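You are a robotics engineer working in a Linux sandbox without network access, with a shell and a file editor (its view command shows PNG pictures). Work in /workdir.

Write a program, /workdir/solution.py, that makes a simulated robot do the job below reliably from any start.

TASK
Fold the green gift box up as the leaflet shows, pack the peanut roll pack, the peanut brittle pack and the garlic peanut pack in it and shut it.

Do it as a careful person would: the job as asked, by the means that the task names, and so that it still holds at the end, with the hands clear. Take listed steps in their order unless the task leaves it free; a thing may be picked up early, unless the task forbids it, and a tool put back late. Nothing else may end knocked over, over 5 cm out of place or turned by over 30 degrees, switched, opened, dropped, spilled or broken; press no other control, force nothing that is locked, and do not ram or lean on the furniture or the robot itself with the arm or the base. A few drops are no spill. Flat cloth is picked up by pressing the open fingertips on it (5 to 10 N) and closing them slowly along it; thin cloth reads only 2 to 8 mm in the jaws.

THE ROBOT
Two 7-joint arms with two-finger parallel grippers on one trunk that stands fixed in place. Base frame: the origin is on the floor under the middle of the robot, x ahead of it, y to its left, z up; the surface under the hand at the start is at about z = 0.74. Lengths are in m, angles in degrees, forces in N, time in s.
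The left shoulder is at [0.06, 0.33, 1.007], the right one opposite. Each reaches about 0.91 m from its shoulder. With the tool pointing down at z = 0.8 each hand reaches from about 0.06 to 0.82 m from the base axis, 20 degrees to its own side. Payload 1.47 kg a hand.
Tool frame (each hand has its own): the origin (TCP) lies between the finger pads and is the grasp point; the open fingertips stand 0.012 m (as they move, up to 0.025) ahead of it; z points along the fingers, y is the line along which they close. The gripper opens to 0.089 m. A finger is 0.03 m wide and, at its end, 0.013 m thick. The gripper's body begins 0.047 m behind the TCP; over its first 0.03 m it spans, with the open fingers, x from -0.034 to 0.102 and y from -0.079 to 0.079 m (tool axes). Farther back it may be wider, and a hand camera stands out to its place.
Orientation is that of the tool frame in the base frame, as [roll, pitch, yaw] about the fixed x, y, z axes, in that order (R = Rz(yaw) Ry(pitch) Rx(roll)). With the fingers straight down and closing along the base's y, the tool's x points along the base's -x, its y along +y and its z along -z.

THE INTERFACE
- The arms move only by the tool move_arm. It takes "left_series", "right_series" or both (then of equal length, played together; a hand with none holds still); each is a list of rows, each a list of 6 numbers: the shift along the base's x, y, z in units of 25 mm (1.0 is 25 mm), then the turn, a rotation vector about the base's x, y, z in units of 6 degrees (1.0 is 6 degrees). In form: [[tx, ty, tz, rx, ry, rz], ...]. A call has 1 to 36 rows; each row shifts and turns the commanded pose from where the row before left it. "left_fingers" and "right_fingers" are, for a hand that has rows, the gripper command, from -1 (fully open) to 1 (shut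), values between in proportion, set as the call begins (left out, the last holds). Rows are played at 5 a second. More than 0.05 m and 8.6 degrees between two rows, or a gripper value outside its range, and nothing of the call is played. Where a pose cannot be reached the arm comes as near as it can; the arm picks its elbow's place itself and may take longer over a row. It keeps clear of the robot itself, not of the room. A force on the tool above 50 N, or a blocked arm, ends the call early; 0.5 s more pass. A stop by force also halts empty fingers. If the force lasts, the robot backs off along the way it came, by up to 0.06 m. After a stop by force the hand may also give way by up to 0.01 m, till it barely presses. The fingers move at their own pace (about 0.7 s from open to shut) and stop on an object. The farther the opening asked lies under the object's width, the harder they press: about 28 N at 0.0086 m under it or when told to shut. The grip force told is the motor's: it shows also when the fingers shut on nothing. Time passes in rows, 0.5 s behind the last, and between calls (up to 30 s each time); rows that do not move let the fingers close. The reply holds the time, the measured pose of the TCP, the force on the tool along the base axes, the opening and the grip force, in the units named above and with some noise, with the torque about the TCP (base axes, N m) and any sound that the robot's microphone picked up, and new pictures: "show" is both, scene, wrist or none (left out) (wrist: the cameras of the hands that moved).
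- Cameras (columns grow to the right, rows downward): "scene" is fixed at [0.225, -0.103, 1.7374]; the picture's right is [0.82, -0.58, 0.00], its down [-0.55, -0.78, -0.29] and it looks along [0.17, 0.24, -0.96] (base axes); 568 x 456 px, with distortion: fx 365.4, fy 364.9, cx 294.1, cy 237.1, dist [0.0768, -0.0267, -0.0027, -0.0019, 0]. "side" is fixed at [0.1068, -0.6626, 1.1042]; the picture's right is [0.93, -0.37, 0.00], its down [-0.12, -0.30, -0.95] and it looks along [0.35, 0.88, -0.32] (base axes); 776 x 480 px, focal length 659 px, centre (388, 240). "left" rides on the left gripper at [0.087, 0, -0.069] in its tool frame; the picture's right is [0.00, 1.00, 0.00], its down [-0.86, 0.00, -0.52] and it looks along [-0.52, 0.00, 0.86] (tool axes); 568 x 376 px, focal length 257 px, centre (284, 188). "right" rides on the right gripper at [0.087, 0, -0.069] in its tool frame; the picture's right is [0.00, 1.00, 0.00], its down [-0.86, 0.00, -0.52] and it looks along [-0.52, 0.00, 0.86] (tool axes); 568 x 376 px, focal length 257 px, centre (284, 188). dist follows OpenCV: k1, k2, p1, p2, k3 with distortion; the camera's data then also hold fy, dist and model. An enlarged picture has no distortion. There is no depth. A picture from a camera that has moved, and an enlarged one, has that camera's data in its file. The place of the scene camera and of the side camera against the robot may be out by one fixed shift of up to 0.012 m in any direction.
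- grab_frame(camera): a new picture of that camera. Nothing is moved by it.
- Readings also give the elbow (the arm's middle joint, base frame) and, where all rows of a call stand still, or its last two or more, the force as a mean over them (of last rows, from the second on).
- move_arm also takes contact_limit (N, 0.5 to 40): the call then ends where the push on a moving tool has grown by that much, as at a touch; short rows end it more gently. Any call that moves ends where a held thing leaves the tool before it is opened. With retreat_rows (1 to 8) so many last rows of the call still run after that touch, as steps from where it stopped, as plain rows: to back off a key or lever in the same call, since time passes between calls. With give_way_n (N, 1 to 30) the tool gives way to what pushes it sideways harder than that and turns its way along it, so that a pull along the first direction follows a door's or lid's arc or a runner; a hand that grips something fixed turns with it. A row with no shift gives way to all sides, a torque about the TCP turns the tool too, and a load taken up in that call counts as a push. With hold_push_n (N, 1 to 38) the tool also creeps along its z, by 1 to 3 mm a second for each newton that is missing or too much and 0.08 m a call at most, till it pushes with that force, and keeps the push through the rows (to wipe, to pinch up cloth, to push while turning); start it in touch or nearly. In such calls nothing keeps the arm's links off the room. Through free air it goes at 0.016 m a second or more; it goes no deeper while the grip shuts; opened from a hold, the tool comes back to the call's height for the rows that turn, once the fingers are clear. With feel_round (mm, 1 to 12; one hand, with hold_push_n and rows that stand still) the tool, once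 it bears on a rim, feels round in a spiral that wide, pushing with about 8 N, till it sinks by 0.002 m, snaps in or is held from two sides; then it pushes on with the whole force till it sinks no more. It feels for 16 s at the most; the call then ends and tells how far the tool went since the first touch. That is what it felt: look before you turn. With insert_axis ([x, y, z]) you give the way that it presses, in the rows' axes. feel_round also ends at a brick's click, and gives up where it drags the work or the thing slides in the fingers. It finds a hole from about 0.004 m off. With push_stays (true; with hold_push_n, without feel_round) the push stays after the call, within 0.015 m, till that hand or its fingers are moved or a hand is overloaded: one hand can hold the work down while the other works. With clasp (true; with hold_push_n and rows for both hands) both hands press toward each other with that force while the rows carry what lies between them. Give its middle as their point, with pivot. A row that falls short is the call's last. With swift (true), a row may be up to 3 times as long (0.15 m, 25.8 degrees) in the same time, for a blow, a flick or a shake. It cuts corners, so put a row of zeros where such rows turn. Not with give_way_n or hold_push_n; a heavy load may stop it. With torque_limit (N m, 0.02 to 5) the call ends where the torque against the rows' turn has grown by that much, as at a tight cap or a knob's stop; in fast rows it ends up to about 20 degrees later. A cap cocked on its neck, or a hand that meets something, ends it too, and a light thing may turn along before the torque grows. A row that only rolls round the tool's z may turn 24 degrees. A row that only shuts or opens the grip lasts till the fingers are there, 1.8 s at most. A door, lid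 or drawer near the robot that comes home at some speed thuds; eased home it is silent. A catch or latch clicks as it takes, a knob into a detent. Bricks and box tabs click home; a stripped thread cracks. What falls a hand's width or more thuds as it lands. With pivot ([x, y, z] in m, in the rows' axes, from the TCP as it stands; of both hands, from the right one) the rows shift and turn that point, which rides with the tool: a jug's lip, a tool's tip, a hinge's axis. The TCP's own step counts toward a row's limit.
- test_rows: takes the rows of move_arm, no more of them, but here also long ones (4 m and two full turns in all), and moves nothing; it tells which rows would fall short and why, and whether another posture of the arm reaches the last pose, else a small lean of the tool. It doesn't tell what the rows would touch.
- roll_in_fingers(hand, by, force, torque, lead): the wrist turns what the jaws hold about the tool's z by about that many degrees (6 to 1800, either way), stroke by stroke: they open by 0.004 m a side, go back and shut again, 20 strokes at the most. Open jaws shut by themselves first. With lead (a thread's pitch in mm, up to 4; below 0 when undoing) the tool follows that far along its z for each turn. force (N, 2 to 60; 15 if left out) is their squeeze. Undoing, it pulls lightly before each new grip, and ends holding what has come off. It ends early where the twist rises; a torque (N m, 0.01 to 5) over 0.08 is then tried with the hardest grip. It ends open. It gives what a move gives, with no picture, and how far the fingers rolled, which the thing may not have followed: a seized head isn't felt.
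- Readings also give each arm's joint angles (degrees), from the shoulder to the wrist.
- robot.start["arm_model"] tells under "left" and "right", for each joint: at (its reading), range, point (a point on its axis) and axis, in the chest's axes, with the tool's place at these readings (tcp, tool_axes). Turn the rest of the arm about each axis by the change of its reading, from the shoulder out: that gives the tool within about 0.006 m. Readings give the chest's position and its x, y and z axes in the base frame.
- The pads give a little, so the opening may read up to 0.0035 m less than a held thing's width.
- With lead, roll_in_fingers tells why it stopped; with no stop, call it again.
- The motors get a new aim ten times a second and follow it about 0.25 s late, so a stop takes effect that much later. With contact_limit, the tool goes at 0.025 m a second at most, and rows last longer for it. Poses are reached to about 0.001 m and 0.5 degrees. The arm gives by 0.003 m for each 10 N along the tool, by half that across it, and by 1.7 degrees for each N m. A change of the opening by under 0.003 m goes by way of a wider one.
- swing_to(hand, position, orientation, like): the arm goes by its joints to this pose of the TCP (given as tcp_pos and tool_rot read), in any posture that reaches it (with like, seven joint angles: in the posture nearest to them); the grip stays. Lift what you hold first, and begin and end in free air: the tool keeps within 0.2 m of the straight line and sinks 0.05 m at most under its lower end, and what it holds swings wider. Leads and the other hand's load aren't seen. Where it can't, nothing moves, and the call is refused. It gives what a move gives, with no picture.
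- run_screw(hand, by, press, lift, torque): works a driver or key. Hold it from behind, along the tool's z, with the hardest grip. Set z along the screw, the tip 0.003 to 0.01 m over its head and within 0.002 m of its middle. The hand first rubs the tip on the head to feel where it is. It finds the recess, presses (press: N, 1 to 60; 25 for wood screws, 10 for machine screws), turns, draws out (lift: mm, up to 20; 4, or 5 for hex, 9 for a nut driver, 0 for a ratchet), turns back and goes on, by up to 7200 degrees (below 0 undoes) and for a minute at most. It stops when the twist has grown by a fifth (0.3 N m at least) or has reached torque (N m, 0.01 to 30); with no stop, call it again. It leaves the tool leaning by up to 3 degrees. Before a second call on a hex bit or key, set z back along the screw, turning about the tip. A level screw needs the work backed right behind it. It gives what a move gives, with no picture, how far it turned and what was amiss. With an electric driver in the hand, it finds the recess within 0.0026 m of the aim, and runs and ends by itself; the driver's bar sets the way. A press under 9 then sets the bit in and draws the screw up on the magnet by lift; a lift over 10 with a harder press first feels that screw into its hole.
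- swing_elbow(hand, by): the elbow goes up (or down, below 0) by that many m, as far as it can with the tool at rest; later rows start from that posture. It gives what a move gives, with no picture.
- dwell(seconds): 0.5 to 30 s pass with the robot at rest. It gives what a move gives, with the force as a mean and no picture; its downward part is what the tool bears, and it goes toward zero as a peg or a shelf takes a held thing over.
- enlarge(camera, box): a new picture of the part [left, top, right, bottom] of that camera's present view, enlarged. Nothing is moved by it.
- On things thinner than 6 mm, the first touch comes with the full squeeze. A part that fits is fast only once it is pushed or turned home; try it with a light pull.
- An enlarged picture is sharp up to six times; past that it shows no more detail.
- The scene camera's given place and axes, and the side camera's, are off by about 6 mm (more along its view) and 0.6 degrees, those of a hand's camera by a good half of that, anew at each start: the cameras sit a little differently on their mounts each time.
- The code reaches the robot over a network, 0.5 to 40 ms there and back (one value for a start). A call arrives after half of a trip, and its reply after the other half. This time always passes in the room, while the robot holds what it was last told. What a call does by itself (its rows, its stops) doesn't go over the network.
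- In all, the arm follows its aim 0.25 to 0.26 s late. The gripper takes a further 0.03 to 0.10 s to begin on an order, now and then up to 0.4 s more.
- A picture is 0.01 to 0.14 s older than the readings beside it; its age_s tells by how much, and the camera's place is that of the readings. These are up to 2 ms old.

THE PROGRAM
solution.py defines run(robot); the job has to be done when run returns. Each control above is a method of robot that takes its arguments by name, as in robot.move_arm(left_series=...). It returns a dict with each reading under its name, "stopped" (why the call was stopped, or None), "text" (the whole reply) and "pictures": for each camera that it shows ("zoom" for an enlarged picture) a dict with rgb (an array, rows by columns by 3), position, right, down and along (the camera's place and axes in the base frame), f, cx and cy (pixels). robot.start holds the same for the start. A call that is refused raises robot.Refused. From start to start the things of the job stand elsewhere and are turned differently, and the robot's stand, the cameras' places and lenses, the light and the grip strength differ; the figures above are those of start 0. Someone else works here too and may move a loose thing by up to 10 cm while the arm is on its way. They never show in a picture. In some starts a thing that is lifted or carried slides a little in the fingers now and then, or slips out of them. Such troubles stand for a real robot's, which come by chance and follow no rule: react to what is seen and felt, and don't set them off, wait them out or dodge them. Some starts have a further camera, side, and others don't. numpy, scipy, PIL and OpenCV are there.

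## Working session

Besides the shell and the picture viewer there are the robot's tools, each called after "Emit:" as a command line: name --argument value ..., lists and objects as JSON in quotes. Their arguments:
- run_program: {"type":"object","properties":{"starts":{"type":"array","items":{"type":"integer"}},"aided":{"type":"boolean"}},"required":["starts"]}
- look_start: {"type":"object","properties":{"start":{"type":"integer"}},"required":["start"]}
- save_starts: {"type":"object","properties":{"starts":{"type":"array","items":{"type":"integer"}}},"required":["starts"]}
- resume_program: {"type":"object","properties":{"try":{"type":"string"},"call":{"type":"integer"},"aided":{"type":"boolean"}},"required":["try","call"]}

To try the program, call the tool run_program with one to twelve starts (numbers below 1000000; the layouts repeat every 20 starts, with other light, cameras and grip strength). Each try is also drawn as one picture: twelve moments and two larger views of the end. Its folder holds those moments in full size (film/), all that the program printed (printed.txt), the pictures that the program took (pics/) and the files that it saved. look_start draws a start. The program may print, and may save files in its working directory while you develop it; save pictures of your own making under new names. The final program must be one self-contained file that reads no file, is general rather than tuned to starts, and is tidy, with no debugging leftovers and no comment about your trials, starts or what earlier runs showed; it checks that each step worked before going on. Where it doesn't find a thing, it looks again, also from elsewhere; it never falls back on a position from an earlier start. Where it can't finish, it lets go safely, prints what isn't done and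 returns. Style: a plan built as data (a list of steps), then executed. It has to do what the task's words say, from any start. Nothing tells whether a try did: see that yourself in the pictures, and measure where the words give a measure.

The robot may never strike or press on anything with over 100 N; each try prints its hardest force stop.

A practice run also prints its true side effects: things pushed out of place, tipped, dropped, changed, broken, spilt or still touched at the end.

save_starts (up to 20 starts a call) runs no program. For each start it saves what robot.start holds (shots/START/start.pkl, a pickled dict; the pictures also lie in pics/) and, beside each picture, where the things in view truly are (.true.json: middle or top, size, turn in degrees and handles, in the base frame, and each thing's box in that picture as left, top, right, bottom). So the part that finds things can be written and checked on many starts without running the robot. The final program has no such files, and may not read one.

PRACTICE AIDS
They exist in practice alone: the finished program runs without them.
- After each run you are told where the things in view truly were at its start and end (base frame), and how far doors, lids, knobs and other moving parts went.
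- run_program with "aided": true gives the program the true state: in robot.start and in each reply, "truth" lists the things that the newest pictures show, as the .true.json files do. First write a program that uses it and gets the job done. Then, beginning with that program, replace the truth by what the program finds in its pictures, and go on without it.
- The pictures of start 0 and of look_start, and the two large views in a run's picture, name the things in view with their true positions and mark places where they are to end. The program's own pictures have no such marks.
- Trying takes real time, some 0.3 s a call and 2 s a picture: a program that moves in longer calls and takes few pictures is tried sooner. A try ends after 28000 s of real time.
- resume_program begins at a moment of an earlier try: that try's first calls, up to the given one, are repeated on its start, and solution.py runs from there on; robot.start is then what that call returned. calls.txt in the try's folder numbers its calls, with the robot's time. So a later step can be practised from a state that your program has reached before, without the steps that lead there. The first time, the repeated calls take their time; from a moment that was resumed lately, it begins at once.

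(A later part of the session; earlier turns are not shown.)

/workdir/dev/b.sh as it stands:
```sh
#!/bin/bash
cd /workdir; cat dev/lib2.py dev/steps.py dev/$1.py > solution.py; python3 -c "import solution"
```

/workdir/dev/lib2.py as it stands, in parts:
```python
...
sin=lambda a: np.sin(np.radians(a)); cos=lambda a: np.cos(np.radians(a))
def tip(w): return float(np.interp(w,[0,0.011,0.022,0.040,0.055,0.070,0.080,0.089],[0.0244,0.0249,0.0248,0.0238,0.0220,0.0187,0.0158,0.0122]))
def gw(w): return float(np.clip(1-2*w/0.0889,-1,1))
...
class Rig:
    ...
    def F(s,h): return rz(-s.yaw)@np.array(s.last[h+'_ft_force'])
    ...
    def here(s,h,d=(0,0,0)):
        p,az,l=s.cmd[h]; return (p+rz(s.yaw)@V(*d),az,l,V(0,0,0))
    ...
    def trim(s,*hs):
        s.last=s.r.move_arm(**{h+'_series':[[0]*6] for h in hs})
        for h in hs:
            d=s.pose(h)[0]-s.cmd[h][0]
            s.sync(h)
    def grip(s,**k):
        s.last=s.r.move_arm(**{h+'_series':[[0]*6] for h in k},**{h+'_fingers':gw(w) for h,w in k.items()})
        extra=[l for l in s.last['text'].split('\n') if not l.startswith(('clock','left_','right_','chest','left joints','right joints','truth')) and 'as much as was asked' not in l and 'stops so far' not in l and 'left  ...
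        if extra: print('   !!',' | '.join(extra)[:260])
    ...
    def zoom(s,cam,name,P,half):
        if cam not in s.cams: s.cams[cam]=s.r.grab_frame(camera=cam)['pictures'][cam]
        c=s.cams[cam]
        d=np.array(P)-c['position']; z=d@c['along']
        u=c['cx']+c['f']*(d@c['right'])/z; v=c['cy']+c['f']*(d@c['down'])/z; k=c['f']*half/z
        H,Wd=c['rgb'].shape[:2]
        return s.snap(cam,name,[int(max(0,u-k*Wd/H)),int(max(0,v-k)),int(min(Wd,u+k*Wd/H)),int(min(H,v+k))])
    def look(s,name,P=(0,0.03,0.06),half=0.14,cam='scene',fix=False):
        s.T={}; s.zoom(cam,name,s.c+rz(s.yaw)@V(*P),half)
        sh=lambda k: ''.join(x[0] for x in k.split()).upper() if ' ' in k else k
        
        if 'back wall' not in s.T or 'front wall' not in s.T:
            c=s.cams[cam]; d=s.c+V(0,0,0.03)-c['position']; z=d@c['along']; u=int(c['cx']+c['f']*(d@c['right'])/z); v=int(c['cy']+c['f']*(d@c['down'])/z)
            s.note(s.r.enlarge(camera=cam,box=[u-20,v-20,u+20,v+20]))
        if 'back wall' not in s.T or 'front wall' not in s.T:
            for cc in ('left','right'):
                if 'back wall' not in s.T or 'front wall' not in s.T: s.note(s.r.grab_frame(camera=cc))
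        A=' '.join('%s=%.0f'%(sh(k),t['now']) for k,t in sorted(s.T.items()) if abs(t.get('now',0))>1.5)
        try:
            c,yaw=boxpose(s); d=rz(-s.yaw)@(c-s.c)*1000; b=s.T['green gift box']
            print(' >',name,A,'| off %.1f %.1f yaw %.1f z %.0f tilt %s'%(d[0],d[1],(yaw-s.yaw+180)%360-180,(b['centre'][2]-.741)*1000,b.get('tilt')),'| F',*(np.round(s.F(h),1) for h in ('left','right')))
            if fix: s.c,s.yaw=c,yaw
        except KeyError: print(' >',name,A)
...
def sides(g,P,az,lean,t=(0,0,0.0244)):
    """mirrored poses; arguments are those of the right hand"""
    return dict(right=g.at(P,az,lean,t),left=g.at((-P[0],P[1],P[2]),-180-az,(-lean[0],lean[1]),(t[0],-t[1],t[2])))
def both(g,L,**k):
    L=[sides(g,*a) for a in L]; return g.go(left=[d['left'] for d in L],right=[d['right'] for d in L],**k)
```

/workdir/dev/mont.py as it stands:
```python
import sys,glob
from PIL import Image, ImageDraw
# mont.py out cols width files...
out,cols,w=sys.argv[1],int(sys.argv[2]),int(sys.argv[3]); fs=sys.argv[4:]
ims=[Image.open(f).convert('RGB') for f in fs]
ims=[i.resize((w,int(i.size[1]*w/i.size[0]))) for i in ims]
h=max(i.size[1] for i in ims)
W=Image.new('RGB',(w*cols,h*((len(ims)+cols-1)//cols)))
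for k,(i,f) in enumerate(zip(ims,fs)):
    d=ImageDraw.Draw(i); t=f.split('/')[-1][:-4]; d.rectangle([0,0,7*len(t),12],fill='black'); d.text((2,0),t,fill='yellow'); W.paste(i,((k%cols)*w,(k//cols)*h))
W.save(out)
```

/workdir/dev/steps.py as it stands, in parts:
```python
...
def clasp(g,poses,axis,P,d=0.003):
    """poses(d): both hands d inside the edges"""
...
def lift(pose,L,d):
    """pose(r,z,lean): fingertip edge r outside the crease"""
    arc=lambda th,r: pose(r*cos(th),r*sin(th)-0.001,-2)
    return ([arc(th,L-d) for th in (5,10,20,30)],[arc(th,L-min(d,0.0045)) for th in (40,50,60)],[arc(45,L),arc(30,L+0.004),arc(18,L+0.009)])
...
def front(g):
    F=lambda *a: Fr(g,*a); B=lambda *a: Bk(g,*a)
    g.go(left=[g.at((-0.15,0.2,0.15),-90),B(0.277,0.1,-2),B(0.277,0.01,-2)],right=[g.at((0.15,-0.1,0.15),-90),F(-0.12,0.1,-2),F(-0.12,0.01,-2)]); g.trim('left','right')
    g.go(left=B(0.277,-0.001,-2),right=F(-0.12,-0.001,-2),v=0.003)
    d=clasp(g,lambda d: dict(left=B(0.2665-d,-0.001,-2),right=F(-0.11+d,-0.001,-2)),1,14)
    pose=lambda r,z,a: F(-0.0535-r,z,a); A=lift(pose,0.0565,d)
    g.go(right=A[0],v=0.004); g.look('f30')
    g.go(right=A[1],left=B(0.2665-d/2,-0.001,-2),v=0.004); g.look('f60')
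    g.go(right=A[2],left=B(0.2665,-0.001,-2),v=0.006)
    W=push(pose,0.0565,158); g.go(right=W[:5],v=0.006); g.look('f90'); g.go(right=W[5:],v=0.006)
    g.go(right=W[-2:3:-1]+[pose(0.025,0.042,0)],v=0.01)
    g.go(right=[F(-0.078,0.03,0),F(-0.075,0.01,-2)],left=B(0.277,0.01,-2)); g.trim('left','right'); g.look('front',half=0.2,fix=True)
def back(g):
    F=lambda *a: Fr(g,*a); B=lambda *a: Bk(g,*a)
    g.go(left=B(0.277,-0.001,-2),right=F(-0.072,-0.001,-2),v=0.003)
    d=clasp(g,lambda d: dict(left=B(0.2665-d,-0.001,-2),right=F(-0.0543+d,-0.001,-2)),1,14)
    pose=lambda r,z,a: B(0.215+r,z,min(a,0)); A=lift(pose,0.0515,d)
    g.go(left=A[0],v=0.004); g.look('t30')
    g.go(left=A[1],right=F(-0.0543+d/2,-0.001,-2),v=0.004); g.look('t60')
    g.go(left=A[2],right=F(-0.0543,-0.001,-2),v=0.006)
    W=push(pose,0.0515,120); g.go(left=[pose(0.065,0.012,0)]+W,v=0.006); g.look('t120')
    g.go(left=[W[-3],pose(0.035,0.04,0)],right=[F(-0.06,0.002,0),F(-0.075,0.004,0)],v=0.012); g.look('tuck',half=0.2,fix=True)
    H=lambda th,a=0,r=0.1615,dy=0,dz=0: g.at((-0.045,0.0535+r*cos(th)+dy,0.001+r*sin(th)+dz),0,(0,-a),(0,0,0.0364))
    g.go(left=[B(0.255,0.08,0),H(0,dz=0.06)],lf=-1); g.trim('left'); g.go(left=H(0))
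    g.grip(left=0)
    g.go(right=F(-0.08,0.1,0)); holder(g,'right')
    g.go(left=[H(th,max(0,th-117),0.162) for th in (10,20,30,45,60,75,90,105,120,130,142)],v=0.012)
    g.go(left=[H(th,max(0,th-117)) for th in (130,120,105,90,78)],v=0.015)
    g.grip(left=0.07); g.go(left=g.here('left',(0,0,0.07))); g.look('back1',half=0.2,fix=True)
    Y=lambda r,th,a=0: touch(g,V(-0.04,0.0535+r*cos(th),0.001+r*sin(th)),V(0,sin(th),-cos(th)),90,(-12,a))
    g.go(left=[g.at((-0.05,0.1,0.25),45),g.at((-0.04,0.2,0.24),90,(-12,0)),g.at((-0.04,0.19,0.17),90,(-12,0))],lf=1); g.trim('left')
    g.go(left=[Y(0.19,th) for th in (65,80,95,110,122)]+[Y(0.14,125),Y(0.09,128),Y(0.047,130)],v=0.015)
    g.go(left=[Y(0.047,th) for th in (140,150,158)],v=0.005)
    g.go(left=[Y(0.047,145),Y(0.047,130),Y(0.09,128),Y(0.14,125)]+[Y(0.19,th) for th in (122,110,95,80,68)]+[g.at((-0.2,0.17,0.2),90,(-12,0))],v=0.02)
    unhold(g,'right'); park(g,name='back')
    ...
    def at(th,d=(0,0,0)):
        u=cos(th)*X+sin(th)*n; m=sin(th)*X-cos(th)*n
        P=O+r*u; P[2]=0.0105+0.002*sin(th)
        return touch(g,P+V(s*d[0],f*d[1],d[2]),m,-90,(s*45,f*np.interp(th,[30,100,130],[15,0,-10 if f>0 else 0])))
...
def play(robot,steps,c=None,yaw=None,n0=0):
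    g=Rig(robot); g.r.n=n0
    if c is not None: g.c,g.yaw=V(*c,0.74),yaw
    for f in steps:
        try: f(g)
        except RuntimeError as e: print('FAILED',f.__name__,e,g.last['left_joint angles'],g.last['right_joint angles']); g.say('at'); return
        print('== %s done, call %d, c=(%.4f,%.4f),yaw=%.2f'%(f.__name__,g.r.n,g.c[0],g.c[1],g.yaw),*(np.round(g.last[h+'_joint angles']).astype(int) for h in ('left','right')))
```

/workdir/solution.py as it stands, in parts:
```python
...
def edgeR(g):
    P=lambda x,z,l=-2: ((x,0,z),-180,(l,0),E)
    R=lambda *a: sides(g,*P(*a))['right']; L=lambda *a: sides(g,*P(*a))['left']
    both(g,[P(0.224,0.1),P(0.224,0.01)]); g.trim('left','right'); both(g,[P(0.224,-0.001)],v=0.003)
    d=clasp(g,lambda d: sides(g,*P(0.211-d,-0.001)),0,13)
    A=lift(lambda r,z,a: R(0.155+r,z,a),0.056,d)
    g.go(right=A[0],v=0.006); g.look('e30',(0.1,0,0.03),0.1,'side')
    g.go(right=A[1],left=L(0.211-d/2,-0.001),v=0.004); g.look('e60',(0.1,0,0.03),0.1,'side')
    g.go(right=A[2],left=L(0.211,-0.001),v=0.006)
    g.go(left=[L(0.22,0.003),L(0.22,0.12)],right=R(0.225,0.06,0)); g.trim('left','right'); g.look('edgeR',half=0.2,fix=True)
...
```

View /workdir/v/m.png

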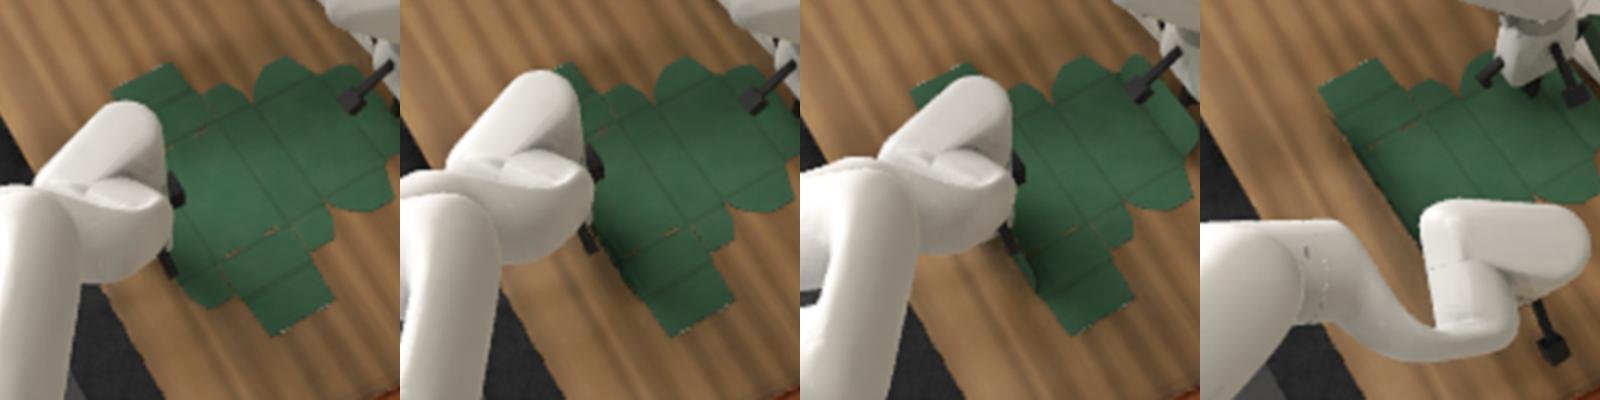

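```bash
cd /workdir; python3 - <<'E'
s=open('dev/lib2.py').read()
s=s.replace("""        if 'back wall' not in s.T or 'front wall' not in s.T:
            c=s.cams[cam]""","""        if fix and ('back wall' not in s.T or 'front wall' not in s.T):
            c=s.cams[cam]""").replace("""        if 'back wall' not in s.T or 'front wall' not in s.T:
            for cc""","""        if fix and ('back wall' not in s.T or 'front wall' not in s.T):
            for cc""")
s=s.replace("        s.T={}; s.zoom(cam,name","        if cam not in s.cams: cam='scene'\n        s.T={}; s.zoom(cam,name")
open('dev/lib2.py','w').write(s)
s=open('dev/steps.py').read()
s=s.replace("; g.look('f30')","").replace("; g.look('f60')","").replace("; g.look('t30')","").replace("; g.look('t60')","").replace("; g.look('f90')","").replace("; g.look('t120')","").replace("A[0],v=0.004","A[0],v=0.006")
open('dev/steps.py','w').write(s)
E
cat > dev/g4.py <<'E'
def wipe(g,h):
    s=1 if h=='right' else -1; az=-360 if s>0 else 180; t=(0,0,tip(0.08))
    g.go(**{h:[g.at((s*0.2,0,0.15),az,t=t),g.at((s*0.096,0,0.13),az,t=t),g.at((s*0.096,0,0.066),az,t=t)],h[0]+'f':gw(0.08)},w=8); g.trim(h)
    g.go(**{h:g.at((s*0.096,0,0.0575),az,t=t)},v=0.003)
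    for w in (0.073,0.066,0.059,0.052):
        g.grip(**{h:w})
    g.look('w1',(0,0,0.04),0.1,'side',fix=True)
def edgeR(g):
    P=lambda x,z,l=-2: ((x,0,z),-180,(l,0),E)
    R=lambda *a: sides(g,*P(*a))['right']; L=lambda *a: sides(g,*P(*a))['left']
    both(g,[P(0.224,0.1),P(0.224,0.01)]); g.trim('left','right'); both(g,[P(0.224,-0.001)],v=0.003)
    d=clasp(g,lambda d: sides(g,*P(0.211-d,-0.001)),0,13)
    A=lift(lambda r,z,a: R(0.155+r,z,a),0.056,d)
    g.go(right=A[0],v=0.006)
    g.go(right=A[1],left=L(0.211-d/2,-0.001),v=0.004)
    g.go(right=A[2],left=L(0.211,-0.001),v=0.006)
    g.go(left=[L(0.22,0.003),L(0.22,0.12)],right=R(0.225,0.06,0)); g.trim('left','right'); g.look('edgeR',half=0.2,fix=True)
def edgeL(g):
    P=lambda x,z,l=-2: ((x,0,z),-180,(l,0),E)
    L=lambda *a: sides(g,*P(*a))['left']
    H=lambda x,z: g.at((x,-0.005,z),-90,(0,-8),(0,-0.035,tip(0.07)))
    g.go(left=g.here('left',(0,0,0.012)),v=0.004); g.trim('left'); g.go(left=g.here('left',(0,0,0.06)))
    g.go(left=[L(0.224,0.13),L(0.224,0.01)],right=H(0.105,0.09),lf=1,rf=gw(0.07),w=8); g.trim('left','right'); g.look('preL',half=0.2,fix=True)
    g.go(left=L(0.224,-0.001),right=H(0.105,0.006),v=0.012); g.go(right=[H(0.096,0.006),H(0.096,0.002)],v=0.003)
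    d=clasp(g,lambda d: dict(left=L(0.211-d,-0.001),right=H(0.094-d,0.002)),0,13)
    A=lift(lambda r,z,a: L(0.155+r,z,a),0.056,d)
    g.go(left=A[0],v=0.006)
    g.go(left=A[1],right=H(0.094-d/2,0.002),v=0.004)
    g.go(left=A[2]+[L(0.225,0.06,0)],right=H(0.094,0.001),v=0.006); g.trim('left'); g.look('edgeL',half=0.2,fix=True)
def roll(g,h):
    s=1 if h=='right' else -1
    S=((s*0.09,0,0.05),0.08,'side'); n=h[0]
    def go(L,**k): g.go(**{h:[sides(g,*a)[h] for a in L]},**k)
    f=h[0]+'f'; K=(0,0.013,0.02)
    arc=lambda a,l,r=0.082: ((0.0933+r*cos(a),0,0.001+r*sin(a)),-90,(l,-8),K)
    go([((0.225,0,0.06),-90,(25,0),K),((0.218,0,0.015),-90,(25,0),K)],w=8); g.trim(h)
    go([((0.198,0,0.015),-90,(25,0),K),arc(15,25,0.092),arc(27,25),arc(40,25)],v=0.006); g.look(n+'b_40',*S)
    go([arc(60,20),arc(75,20),arc(90,15),arc(100,10)],v=0.008); g.look(n+'c_105',*S)
    w=0.045; T=(0,w/2+0.004,tip(w))
    def I(x,z,l=5): return ((x,0,z),-90,(l,-8),T)
    go([I(0.068,0.08),I(0.06,0.072),I(0.055,0.062)],v=0.005,**{f:gw(w)})
    go([I(0.052,0.045,3),I(0.05,0.03,0),I(0.047,0.02,0)],v=0.005); g.look(n+'f_low',*S)
    for w in (0.03,0.018,0.007):
        go([((0.0948,0,0.02),-90,(0,-8),(0,-max(w,0.007)/2,tip(w)))]*2,v=0.003,**{f:gw(w)})
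    g.look(n+'g_07',*S)
    Q=lambda y,z,l: ((0.0913,y,z),-90,(0,-l),(0,0,0.0244))
    go([Q(0.028,0.028,30)],v=0.004,w=3); g.look(n+'h_lean',*S)
    for z in (0.022,0.018,0.015,0.012,0.01):
        go([Q(0.028,z,30)],v=0.002); g.look(n+'i_%02d'%(z*1000),*S); print(g.F(h))
        if g.F(h)[2]>22: break
    go([Q(0.028,0.03,30)],v=0.004); g.look(n+'j_up',*S)
    g.grip(**{h:0.04}); g.look(n+'k_open',*S)
    go([Q(0.0,0.09,10)],v=0.01); g.look(n+'l_out',half=0.2,fix=True)
    if g.T.get(h+' outer wall',{}).get('now',90)<80: raise RuntimeError('no click')
def wipeL(g): wipe(g,'left')
def rollR(g): roll(g,'right')
def rollL(g): roll(g,'left')
def fix(g): g.look('start',half=0.2,fix=True)
def run(robot): play(robot,[carry,front,back,earsL,earsR,edgeR,wipeL,rollR,edgeL,rollL])
E
dev/b.sh g4
```

```text
(no output)
```

Emit:
run_program --starts '[5,16]' --aided true

```text
start 5: the program ran to its end; ended at 298 s after 184 calls; force stops 0; side effects: gb left front ear is still touched; picture: runs/037_start5/film.png
truly, at the start (base frame, m): green gift box middle [0.468, 0.118, 0.741], turned -73.0 degrees; peanut roll pack middle [0.457, -0.369, 0.754], turned -22.0 degrees; green gift box inside top [0.472, 0.119, 0.742], turned -73.0 degrees; peanut brittle pack middle [0.491, -0.294, 0.754], turned -25.0 degrees; garlic peanut pack middle [0.524, -0.219, 0.754], turned -28.0 degrees; green gift box front wall middle [0.39, 0.095, 0.741], turned to 0.0 degrees (shut 90.0, open 0.0); green gift box left outer wall middle [0.433, 0.235, 0.741], turned to -0.0 degrees (shut 90.0, open 0.0); green gift box back wall middle [0.547, 0.141, 0.741], turned to -0.0 degrees (shut 90.0, open 0.0); green gift box left front ear middle [0.358, 0.205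, 0.741], turned to -0.0 degrees (shut 90.0, open 0.0); green gift box left wall top middle [0.424, 0.265, 0.741], turned to 0.0 degrees (shut 90.0, open 0.0); green gift box left back ear middle [0.512, 0.251, 0.741], turned to 0.0 degrees (shut 90.0, open 0.0); green gift box right outer wall middle [0.503, 0.001, 0.741], turned to -0.0 degrees (shut 90.0, open 0.0); green gift box right front ear middle [0.423, -0.014, 0.741], turned to -0.0 degrees (shut 90.0, open 0.0); green gift box left inner wall middle [0.416, 0.294, 0.741], turned to 0.0 degrees (shut 90.0, open 0.0); snack tray middle [0.491, -0.294, 0.746], turned -24.0 degrees; green gift box right back ear middle [0.577, 0.031, 0.741], turned to 0.0 degrees (shut 90.0, open 0.0)
truly, at the end (base frame, m): green gift box middle [0.447, 0.129, 0.741], turned -88.0 degrees; peanut roll pack middle [0.457, -0.369, 0.754], turned -22.0 degrees; green gift box inside top [0.451, 0.129, 0.742], turned -88.0 degrees; peanut brittle pack middle [0.491, -0.294, 0.754], turned -25.0 degrees; garlic peanut pack middle [0.524, -0.219, 0.754], turned -28.0 degrees; green gift box left front ear middle [0.413, 0.225, 0.768], turned to 72.7 degrees (shut 90.0, open 0.0); green gift box left back ear middle [0.482, 0.227, 0.773], turned to 73.6 degrees (shut 90.0, open 0.0); green gift box left outer wall middle [0.443, 0.25, 0.741], turned to 0.2 degrees (shut 90.0, open 0.0); green gift box right front ear middle [0.419, 0.03, 0.768], turned to 74.2 degrees (shut 90.0, open 0.0); green gift box left lid wing middle [0.525, 0.237, 0.848], turned to -1.4 degrees (shut 90.0, open 0.0); green gift box right back ear middle [0.489, 0.031, 0.772], turned to 69.9 degrees (shut 90.0, open 0.0); green gift box left wall top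 middle [0.442, 0.281, 0.741], turned to 0.0 degrees (shut 90.0, open 0.0); green gift box right lid wing middle [0.532, 0.025, 0.848], turned to 0.5 degrees (shut 90.0, open 0.0); green gift box front wall middle [0.394, 0.127, 0.769], turned to 90.8 degrees (shut 90.0, open 0.0); green gift box right outer wall middle [0.451, 0.007, 0.741], turned to 0.1 degrees (shut 90.0, open 0.0); green gift box right inner wall middle [0.453, -0.046, 0.761], turned to 46.8 degrees (shut 90.0, open 0.0)
truly, parts that move: green gift box front wall turns from 90 (shut) to 0 (open) degrees: 0 at the start, 0 to 148.7 on the way, 90.8 at the end; green gift box left outer wall turns from 90 (shut) to 0 (open) degrees: -0 at the start, -0 to 2.1 on the way, 0.2 at the end; green gift box back wall turns from 90 (shut) to 0 (open) degrees: -0 at the start, -0.1 to 148.1 on the way, 87.9 at the end; green gift box left front ear turns from 90 (shut) to 0 (open) degrees: -0 at the start, -9.3 to 149.7 on the way, 72.7 at the end; green gift box left wall top turns from 90 (shut) to 0 (open) degrees: 0 at the start, 0 to 0.1 on the way, 0 at the end; green gift box left back ear turns from 90 (shut) to 0 (open) degrees: 0 at the start, -10 to 146.4 on the way, 73.6 at the end; green gift box right outer wall turns from 90 (shut) to 0 (open) degrees: -0 at the start, -0.8 to 11.7 on the way, 0.1 at the end; green gift box right front ear turns from 90 (shut) to 0 (open) degrees: -0 at the start, -9.3 to 147.3 on the way, 74.2 at the end
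ght']
 > ears_left LBE=74 LFE=75 | off 0.9 1.1 yaw -0.4 z 0 tilt 0 | F [-0.1  0.5 -0.3] [-0.2  0.2 -0.5]
== earsL done, call 101, c=(0.4318,0.1206),yaw=-89.40 [-103   59  118  132  -50   87 -113] [ -80   22  115  126  -22   65 -105]
 > ears_right LBE=73 LFE=75 RBE=73 RFE=74 | off -0.5 -0.2 yaw -0.1 z 0 tilt 0 | F [-1.3  0.3  0. ] [-0.4  0.3 -0.1]
== earsR done, call 129, c=(0.4315,0.1211),yaw=-89.47 [-103   58  117  132  -49   86 -114] [-66  39 108 124 -38  74 -91]
   clasp d 6.5 f 12.4 n 2 [-210.2    0.9   -0.1] [210.8   1.1  -0.2]
 > edgeR LBE=73 LFE=75 RBE=73 RFE=74 RIW=26 | off 2.1 0.6 yaw -0.1 z 0 tilt 0 | F [-1.1  0.5  0.2] [ 0.3 -0.5 -0.3]
== edgeR done, call 147, c=(0.4322,0.1190),yaw=-89.54 [-106   42  108  141  -46   65  -56] [-46  23  76 135 -33  44 -37]
 > w1 BW=88 FW=91 LBE=75 LFE=77 LLW=-4 lid=-9 RIW=26 | off 0.1 0.2 yaw 0.2 z 0 tilt 0 | F [0.1 0.3 8.9] [-0.3 -0.3  1.1]
== wipeL done, call 155, c=(0.4323,0.1190),yaw=-89.34 [-119    0  136  145    0   34  108] [-46  23  76 135 -33  44 -37]
 > rb_40 LBE=77 LFE=78 LLW=-4 LOW=2 RBE=73 RFE=75 RIW=57 ROW=12 RWT=14 | off -0.5 0.3 yaw 0.3 z 3 tilt 2 | F [-2.9 -0.8 10.3] [ 1.9 -0.6  0.1]
 > rc_105 LBE=79 LFE=80 LLW=-3 RBE=73 RFE=74 RIW=47 | off -0.2 0.7 yaw 0.5 z 2 tilt 1 | F [-0.4 -0.6  9.4] [-0.1  0.4  0.8]
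 > rf_low BW=90 FW=91 LBE=78 LFE=76 LLW=-4 RBE=110 RFE=120 | off -0.4 2.3 yaw 0.9 z 0 tilt 0 | F [-0.5 -1.3  8.8] [0.  0.8 3.9]
 > rg_07 LBE=77 LFE=77 LLW=-2 RBE=105 RFE=108 RIW=47 | off 0.6 1.3 yaw 0.2 z 0 tilt 0 | F [ 0.8 -0.7 10.8] [-1.3  0.9  8.4]
 > rh_lean LBE=74 LFE=72 RBE=89 RFE=92 RIW=47 | off -8.5 13.0 yaw 0.1 z 0 tilt 0 | F [-0.1  0.8  2.8] [ 2.1 -2.6  6.2]
 > ri_22 LBE=74 LFE=72 RBE=91 RFE=94 RIW=47 | off -8.5 13.2 yaw 0.3 z 0 tilt 0 | F [0. 1. 2.] [ 2.5 -3.6 16.9]
[ 2.4585 -3.6285 16.9   ]
 > ri_18 LBE=74 LFE=72 RBE=94 RFE=96 RIW=47 | off -8.5 13.2 yaw 0.3 z 0 tilt 0 | F [0.7 0.6 2.7] [ 2.5 -4.7 22.2]
[ 2.5458 -4.7296 22.2   ]
 > rj_up LBE=74 LFE=72 RBE=87 RFE=90 RIW=47 | off -8.9 13.2 yaw 0.3 z 0 tilt 0 | F [-0.3  1.9  3.1] [-0.  -0.2  1.4]
 > rk_open LBE=74 LFE=73 RBE=72 RFE=76 RIW=47 | off -9.5 14.8 yaw 1.2 z 0 tilt 0 | F [ 0.1 -0.5  3.4] [ 0.8 -1.4  3.6]
 > rl_out FW=91 LBE=74 LFE=73 RBE=70 RFE=74 RIW=47 | off -9.6 14.6 yaw 1.2 z 0 tilt 0 | F [0.  0.8 3.1] [ 0.1 -0.4  0.3]
FAILED rollR no click [-118.2, 0.0, 135.5, 144.9, -0.2, 34.6, 108.4] [-19.2, 36.6, 73.1, 119.2, -54.7, 55.4, -97.7]
at l [-85.9 -10.4  53.8] F[0.  0.8 3.1] w0.052 r [ 99.3 -16.9  89.3] F[ 0.1 -0.4  0.3] w0.040

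start 16: the program ran to its end; ended at 303 s after 188 calls; force stops 0; side effects: gb left front ear is still touched; picture: runs/037_start16/film.png
truly, at the start (base frame, m): green gift box middle [0.371, 0.064, 0.741], turned -79.0 degrees; peanut roll pack middle [0.399, -0.278, 0.754], turned -94.0 degrees; green gift box inside top [0.375, 0.065, 0.742], turned -79.0 degrees; peanut brittle pack middle [0.48, -0.286, 0.754], turned -97.0 degrees; garlic peanut pack middle [0.562, -0.295, 0.754], turned -100.0 degrees; green gift box back wall middle [0.451, 0.081, 0.741], turned to -0.0 degrees (shut 90.0, open 0.0); green gift box lid middle [0.531, 0.097, 0.741], turned to -0.0 degrees (shut 90.0, open 0.0); green gift box right back ear middle [0.472, -0.032, 0.741], turned to 0.0 degrees (shut 90.0, open 0.0); green gift box right lid wing middle [0.553, -0.007, 0.741], turned to 0.0 degrees (shut 90.0, open 0.0); green gift box right outer wall middle [0.395, -0.055, 0.741], turned to -0.0 degrees (shut 90.0, open 0.0); green gift box left back ear middle [0.427, 0.192, 0.741], turned to 0.0 degrees (shut 90.0, open 0.0); green gift box right wall top middle [0.401, -0.085, 0.741], turned to 0.0 degrees (shut 90.0, open 0.0); green gift box left lid wing middle [0.511, 0.201, 0.741], turned to 0.0 degrees (shut 90.0, open 0.0); green gift box tuck flap middle [0.607, 0.112, 0.741], turned to -0.0 degrees (shut 90.0, open 0.0); green gift box front wall middle [0.291, 0.048, 0.741], turned to 0.0 degrees (shut 90.0, open 0.0); green gift box left outer wall middle [0.347, 0.184, 0.741], turned to -0.0 degrees (shut 90.0, open 0.0)
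truly, at the end (base frame, m): green gift box middle [0.457, 0.122, 0.742], turned -89.0 degrees; peanut roll pack middle [0.399, -0.278, 0.754], turned -94.0 degrees; green gift box inside top [0.461, 0.122, 0.743], turned -89.0 degrees; peanut brittle pack middle [0.48, -0.286, 0.754], turned -97.0 degrees; garlic peanut pack middle [0.562, -0.295, 0.754], turned -100.0 degrees; green gift box left front ear middle [0.426, 0.215, 0.767], turned to 84.2 degrees (shut 90.0, open 0.0); green gift box left outer wall middle [0.455, 0.244, 0.741], turned to 0.4 degrees (shut 90.0, open 0.0); green gift box right front ear middle [0.429, 0.024, 0.768], turned to 72.6 degrees (shut 90.0, open 0.0); green gift box left wall top middle [0.455, 0.275, 0.741], turned to 0.0 degrees (shut 90.0, open 0.0); green gift box left back ear middle [0.536, 0.237, 0.741], turned to 1.4 degrees (shut 90.0, open 0.0); green gift box right outer wall middle [0.459, 0.0, 0.742], turned to 0.0 degrees (shut 90.0, open 0.0); green gift box front wall middle [0.405, 0.121, 0.77], turned to 91.9 degrees (shut 90.0, open 0.0); green gift box left inner wall middle [0.454, 0.305, 0.741], turned to 0.0 degrees (shut 90.0, open 0.0); green gift box right inner wall middle [0.46, -0.052, 0.763], turned to 47.8 degrees (shut 90.0, open 0.0); green gift box right wall top middle [0.46, -0.031, 0.742], turned to -0.4 degrees (shut 90.0, open 0.0); green gift box right back ear middle [0.54, 0.009, 0.742], turned to 0.0 degrees (shut 90.0, open 0.0)
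truly, parts that move: green gift box back wall turns from 90 (shut) to 0 (open) degrees: -0 at the start, -0 to 2 on the way, 0 at the end; green gift box lid turns from 90 (shut) to 0 (open) degrees: -0 at the start, -0.1 to 1.2 on the way, -0 at the end; green gift box right back ear turns from 90 (shut) to 0 (open) degrees: 0 at the start, 0 to 0.1 on the way, 0 at the end; green gift box right lid wing turns from 90 (shut) to 0 (open) degrees: 0 at the start, 0 to 0.1 on the way, 0.1 at the end; green gift box right outer wall turns from 90 (shut) to 0 (open) degrees: -0 at the start, -0.1 to 8.1 on the way, 0 at the end; green gift box left back ear turns from 90 (shut) to 0 (open) degrees: 0 at the start, 0 to 2 on the way, 1.4 at the end; green gift box right wall top turns from 90 (shut) to 0 (open) degrees: 0 at the start, -0.4 to 13.4 on the way, -0.4 at the end; green gift box left lid wing turns from 90 (shut) to 0 (open) degrees: 0 at the start, 0 to 0 on the way, 0 at the end
16   64 -112]
 > ears_right LFE=74 RFE=74 | off 0.2 0.4 yaw 0.1 z 0 tilt 0 | F [ 0.6 -0.4  0.5] [-0.3 -0.5  0.1]
== earsR done, call 128, c=(0.4571,0.1193),yaw=-89.39 [-100   51  114  128  -46   82 -117] [-62  35 102 120 -36  72 -96]
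   clasp d 6.9 f 11.9 n 2 [-211.     0.9   -0.2] [210.    1.5  -0.1]
 > edgeR LFE=74 RFE=74 RIW=26 | off 0.4 0.8 yaw 0.1 z 0 tilt 0 | F [ 0.2 -0.1 -0.6] [-0.7 -0.7  0.4]
== edgeR done, call 146, c=(0.4579,0.1190),yaw=-89.33 [-102   34  104  137  -41   59  -60] [-40  26  69 130 -34  46 -38]
 > w1 FW=92 LFE=76 RFE=74 RIW=26 | off -0.0 0.0 yaw 0.1 z 0 tilt 0 | F [-0.2  0.2  5.7] [-0.7 -0.1  0.1]
== wipeL done, call 154, c=(0.4579,0.1190),yaw=-89.25 [-124   -6  140  140    6   36  102] [-40  26  69 130 -34  46 -38]
 > rb_40 FW=90 LBE=2 LFE=82 LOW=2 RFE=75 RIW=61 ROW=8 RWT=13 | off -2.7 0.8 yaw 0.9 z 3 tilt 2 | F [-1.5 -0.7  7.7] [ 0.9 -0.3 -1.1]
 > rc_105 FW=92 LFE=85 RFE=74 RIW=48 | off -2.5 0.8 yaw 0.9 z 2 tilt 1 | F [0.5 0.4 5.3] [-0.6  0.2 -0.1]
 > rf_low FW=92 LFE=85 RFE=84 RIW=48 | off -2.7 0.8 yaw 0.9 z 2 tilt 1 | F [ 0.6 -0.2  5.6] [0.6 0.3 0. ]
 > rg_07 FW=92 LFE=85 RFE=85 RIW=48 | off -2.7 0.8 yaw 0.9 z 2 tilt 1 | F [0.  0.2 5.2] [ 0.3 -0.1 -0.1]
 > rh_lean FW=92 LFE=85 RFE=74 RIW=48 | off -2.7 0.6 yaw 0.8 z 2 tilt 1 | F [1.  0.2 4.5] [-0.2  0.1 -0.1]
 > ri_22 FW=92 LFE=85 RFE=74 RIW=48 | off -2.7 0.6 yaw 0.8 z 2 tilt 1 | F [0.9 0.3 5. ] [ 0.3 -0.  -0.1]
[ 0.3    -0.0039 -0.1   ]
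 > ri_18 FW=92 LFE=85 RFE=74 RIW=48 | off -2.7 0.5 yaw 0.9 z 2 tilt 1 | F [0.6 1.5 5.2] [-1.3  0.6 -0.6]
[-1.2921  0.6169 -0.6   ]
 > ri_15 FW=92 LFE=85 RFE=74 RIW=48 | off -2.7 0.6 yaw 0.7 z 1 tilt 0 | F [ 0.9 -0.3  5.6] [ 0.3 -0.6  0.1]
[ 0.2922 -0.6039  0.1   ]
 > ri_12 FW=92 LFE=84 RFE=74 RIW=48 | off -3.1 0.0 yaw 0.5 z 0 tilt 0 | F [ 0.7 -0.3  4.3] [0.1 0.8 0.5]
[0.1104 0.7986 0.5   ]
 > ri_10 FW=92 LFE=84 RFE=74 RIW=48 | off -3.0 0.0 yaw 0.4 z 0 tilt 0 | F [ 1.3 -0.1  5.1] [0.2 0.9 2.5]
[0.2117 0.8973 2.5   ]
 > rj_up FW=92 LFE=84 RFE=73 RIW=48 | off -2.9 -0.5 yaw 0.2 z 1 tilt 0 | F [ 0.8 -0.1  5.3] [-0.5  0.   0.1]
 > rk_open FW=92 LFE=84 RFE=73 RIW=48 | off -2.9 -0.5 yaw 0.2 z 1 tilt 0 | F [ 0.7 -0.   5.9] [ 0.3  0.5 -1. ]
 > rl_out FW=92 LFE=84 RFE=73 RIW=48 | off -2.9 -0.5 yaw 0.2 z 1 tilt 0 | F [ 1.1 -0.   5.5] [-0.5  0.1  1.2]
FAILED rollR no click [-123.4, -5.8, 139.9, 139.8, 6.5, 35.8, 102.0] [-17.8, 39.3, 71.0, 115.0, -55.7, 56.9, -99.9]
at l [-91.7   2.3  51.7] F[ 1.1 -0.   5.5] w0.052 r [92.7  0.7 90. ] F[-0.5  0.1  1.2] w0.040
```

```bash
cd /workdir; head -14 runs/037_start16/printed.txt; head -12 runs/037_start5/printed.txt; python3 dev/mont.py v/m.png 4 400 runs/037_start16/{front,tuck,back1}.png runs/037_start5/{tuck,w1,rb_40,rc_105}.png runs/037_start16/rb_40.png
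```

```text
   reset ['left']
 > carry  | off 0.0 -0.2 yaw 0.0 z 0 tilt 0 | F [-0.2 -0.9  0.6] [ 0.5 -0.4 -0.5]
== carry done, call 15, c=(0.4398,0.1200),yaw=-90.00 [-116   36  120  132  -33   72 -128] [ -88   15  120  125  -15   64 -110]
   clasp d 6.9 f 13.7 n 2 [ 25.5 268.2   3.3] [  28.  -109.1   -0. ]
 > front FW=76 | off -0.1 0.8 yaw -0.1 z 0 tilt 0 | F [-0.9 -1.   3. ] [0.3 1.1 0.3]
== front done, call 33, c=(0.4406,0.1201),yaw=-90.12 [   0   72   49   49  -50   73 -144] [ -86  -34  138  116   35   45 -149]
   clasp d 6.9 f 13.3 n 2 [ 24.3 267.1   1.2] [ 27.  -54.3  -0.2]
 > tuck FW=76 TF=19 | off -0.4 15.1 yaw 1.0 z 0 tilt 0 | F [ 0.1 -0.7  0.9] [ 0.3  0.8 -0.2]
 > back1 FW=76 | off -0.0 0.1 yaw -0.0 z 0 tilt 0 | F [0.4 0.2 0. ] [ 0.5 -2.  12.2]
   reset ['right']
 > back  | off 0.1 -0.0 yaw 0.1 z 0 tilt 0 | F [-1.   0.2 -0.6] [ 0.7 -0.6  0.1]
== back done, call 78, c=(0.4558,0.1205),yaw=-89.04 [-110   37  116  130  -35   73 -126] [ -75   15  107  122  -17   64 -111]
 > ears_left LFE=75 | off 1.0 0.8 yaw -0.5 z 0 tilt 0 | F [ 0.5 -0.3  0. ] [-0.5  0.4 -0.3]
== earsL done, call 100, c=(0.4566,0.1195),yaw=-89.50 [-101   52  114  128  -47   82 -116] [ -75   15  107  121  -16   64 -112]
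 > carry  | off 0.0 -0.1 yaw -0.2 z 0 tilt 0 | F [-0.8  0.1  0.5] [ 0.9 -0.  -1. ]
== carry done, call 13, c=(0.4399,0.1200),yaw=-90.16 [-123   30  125  133  -27   68 -133] [ -77   21  112  124  -21   66 -105]
   clasp d 6.8 f 12.9 n 2 [ 25.7 266.9   2.1] [  27.5 -110.6   -0. ]
 > front FW=76 | off -1.0 -0.6 yaw 0.0 z 0 tilt 0 | F [ 0.3  0.  -0.1] [-0.5 -0.5 -0.1]
== front done, call 31, c=(0.4392,0.1210),yaw=-90.14 [   1   71   45   50  -46   71 -144] [ -79  -38  130  115   41   48 -153]
   clasp d 6.9 f 12.9 n 2 [ 25.7 266.5   3.3] [ 27.3 -54.7   0. ]
 > tuck FW=76 TF=57 | off -0.3 -7.5 yaw 0.6 z 0 tilt 0 | F [ 0.2  0.6 -0.6] [-0.6 -0.9  0.3]
 > back1 BW=64 FW=75 TF=7 | off 0.0 1.5 yaw -0.2 z 0 tilt 0 | F [ 0.3  0.3 -0.9] [-0.3 -1.2 14.2]
   reset ['left', 'right']
 > back  | off -0.1 -2.7 yaw 0.6 z 0 tilt 0 | F [0.2 0.4 0.1] [-0.1  0.1 -0.3]
== back done, call 77, c=(0.4306,0.1214),yaw=-89.04 [-118   38  122  134  -33   72 -128] [ -80   21  115  126  -21   65 -105]
   reset ['right']
```

View /workdir/v/m.png

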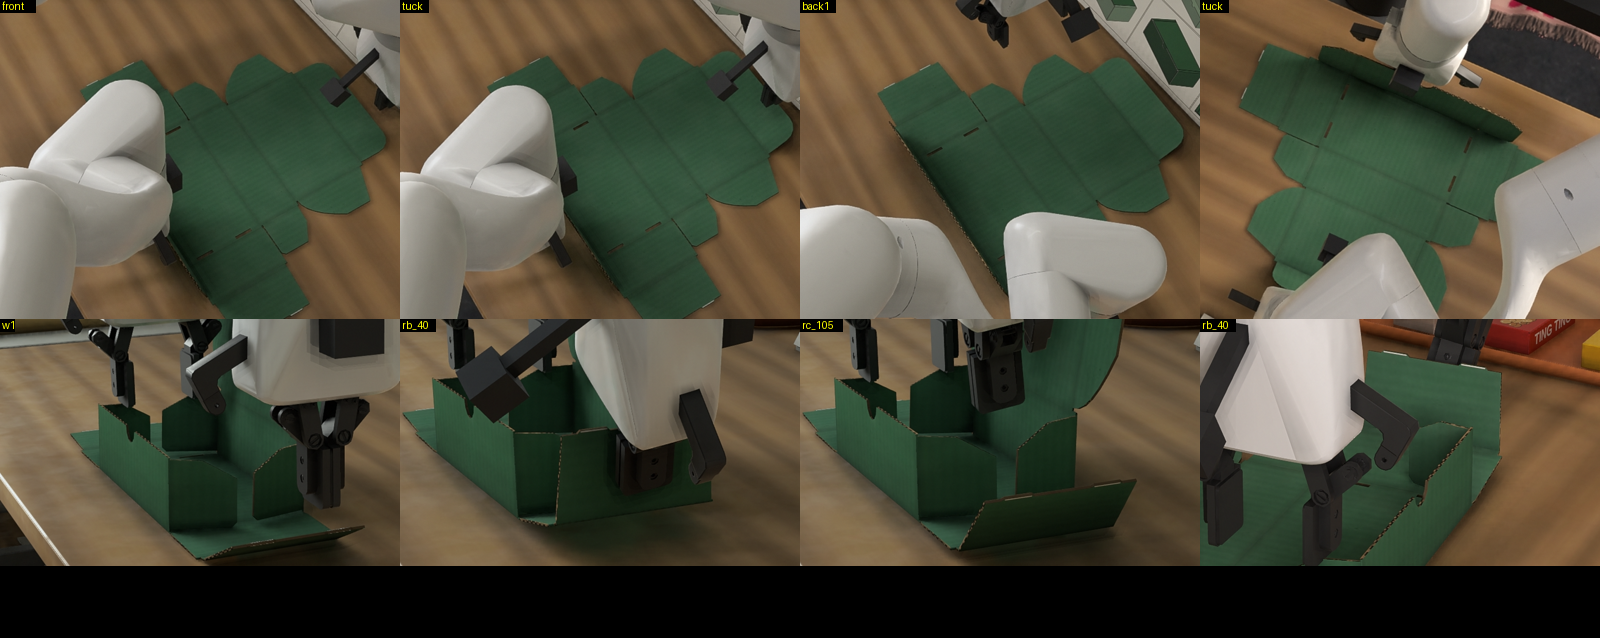

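```bash
cd /workdir; cat dev/top.py; python3 - <<'E'
import pickle
s=pickle.load(open('shots/5/start.pkl','rb'))
print(s.keys()); print({k:(v.shape if hasattr(v,'shape') else v) for k,v in s['pictures']['scene'].items()})
print(s['arm_model'])
E
```

```text
import pickle, numpy as np, cv2
def project(c,P):
    d=P-np.array(c['position']); z=d@np.array(c['along']); x=d@np.array(c['right'])/z; y=d@np.array(c['down'])/z
    if 'dist' in c:
        k1,k2,p1,p2,k3=c['dist']; r=x*x+y*y; f=1+k1*r+k2*r*r+k3*r**3
        x,y=x*f+2*p1*x*y+p2*(r+2*x*x),y*f+p1*(r+2*y*y)+2*p2*x*y
    return c['cx']+c['f']*x,c['cy']+c.get('fy',c['f'])*y
if __name__=='__main__':
  T=[]
  for s in range(20):
    c=pickle.load(open(f'shots/{s}/start.pkl','rb'))['pictures']['scene']
    X,Y=np.meshgrid(np.arange(1.0,0.05,-0.0028),np.arange(0.7,-0.6,-0.0028),indexing='ij')
    u,v=project(c,np.stack([X,Y,X*0+0.74],-1))
    im=cv2.remap(c['rgb'],u.astype('f4'),v.astype('f4'),cv2.INTER_LINEAR)
    for x in (0.2,0.3,0.4,0.6,0.8): r=int((1-x)/0.0028); im[r,::6]=(0,255,255); cv2.putText(im,str(x),(0,r),0,0.35,(0,255,255))
    for y in (-0.2,0,0.2,0.4): im[::6,int((0.7-y)/0.0028)]=(0,255,255)
    cv2.putText(im,str(s),(420,25),0,0.8,(255,0,0),2)
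    T.append(im)
  cv2.imwrite('v/top.png',np.vstack([np.hstack(T[i*4:i*4+4]) for i in range(5)])[...,::-1])
dict_keys(['stopped', 'text', 'clock', 'left_tcp_pos', 'left_tool_rot', 'left_ft_force', 'left_torque', 'left_gripper_width', 'left_finger_force', 'left_joint angles', 'left_elbow', 'right_tcp_pos', 'right_tool_rot', 'right_ft_force', 'right_torque', 'right_gripper_width', 'right_finger_force', 'right_joint angles', 'right_elbow', 'chest position', 'chest axes', 'pictures', 'arm_model'])
{'position': (3,), 'right': (3,), 'down': (3,), 'along': (3,), 'f': 418.6, 'cx': 294.1, 'cy': 237.1, 'fy': 418.0, 'dist': (5,), 'model': 'radial', 'age_s': 0.023, 'rgb': (456, 568, 3)}
{'left': {'at': [42.67, -10.66, -14.72, 115.57, -2.79, 74.78, -151.08], 'range': [[-175.0, 175.0], [-116.0, 118.0], [-175.0, 175.0], [-3.0, 181.0], [-175.0, 175.0], [-95.0, 178.0], [-175.0, 175.0]], 'point': [[0.06, 0.33, 0.0], [0.06, 0.33, 0.0], [0.0201, 0.3667, 0.2879], [0.0659, 0.3427, 0.2973], [0.3748, 0.1764, 0.282], [0.3748, 0.1764, 0.282], [0.4413, 0.1396, 0.185]], 'axis': [[0.0, 0.0, -1.0], [0.6777, 0.7353, 0.0], [0.136, -0.1254, -0.9827], [0.4718, 0.8804, -0.047], [-0.8445, 0.4666, 0.2627], [0.4836, 0.8753, 0.0], [0.0002, -0.0001, 1.0]], 'slides': [False, False, False, False, False, False, False], 'tcp': [0.4412, 0.1397, 0.0352], 'tool_axes': [[-1.0, 0.0001, 0.0002], [0.0001, 1.0, 0.0001], [-0.0002, 0.0001, -1.0]]}, 'right': {'at': [73.77, -41.82, -41.66, 124.65, -26.34, 89.2, -139.36], 'range': [[-175.0, 175.0], [-116.0, 118.0], [-175.0, 175.0], [-3.0, 181.0], [-175.0, 175.0], [-95.0, 178.0], [-175.0, 175.0]], 'point': [[0.06, -0.33, 0.0], [0.06, -0.33, 0.0], [0.0054, -0.5176, 0.2184], [0.0471, -0.4993, 0.2445], [0.3301, -0.3017, 0.3092], [0.3301, -0.3017, 0.3092], [0.3878, -0.2523, 0.2122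]], 'axis': [[0.0, 0.0, 1.0], [-0.9602, 0.2795, 0.0], [-0.1864, -0.6402, 0.7452], [-0.579, 0.6844, 0.4432], [0.759, 0.651, -0.0139], [-0.6511, 0.759, -0.0005], [0.0005, -0.0003, -1.0]], 'slides': [False, False, False, False, False, False, False], 'tcp': [0.3879, -0.2523, 0.0624], 'tool_axes': [[-1.0, 0.0003, -0.0005], [0.0003, 1.0, -0.0003], [0.0005, -0.0003, -1.0]]}}
```

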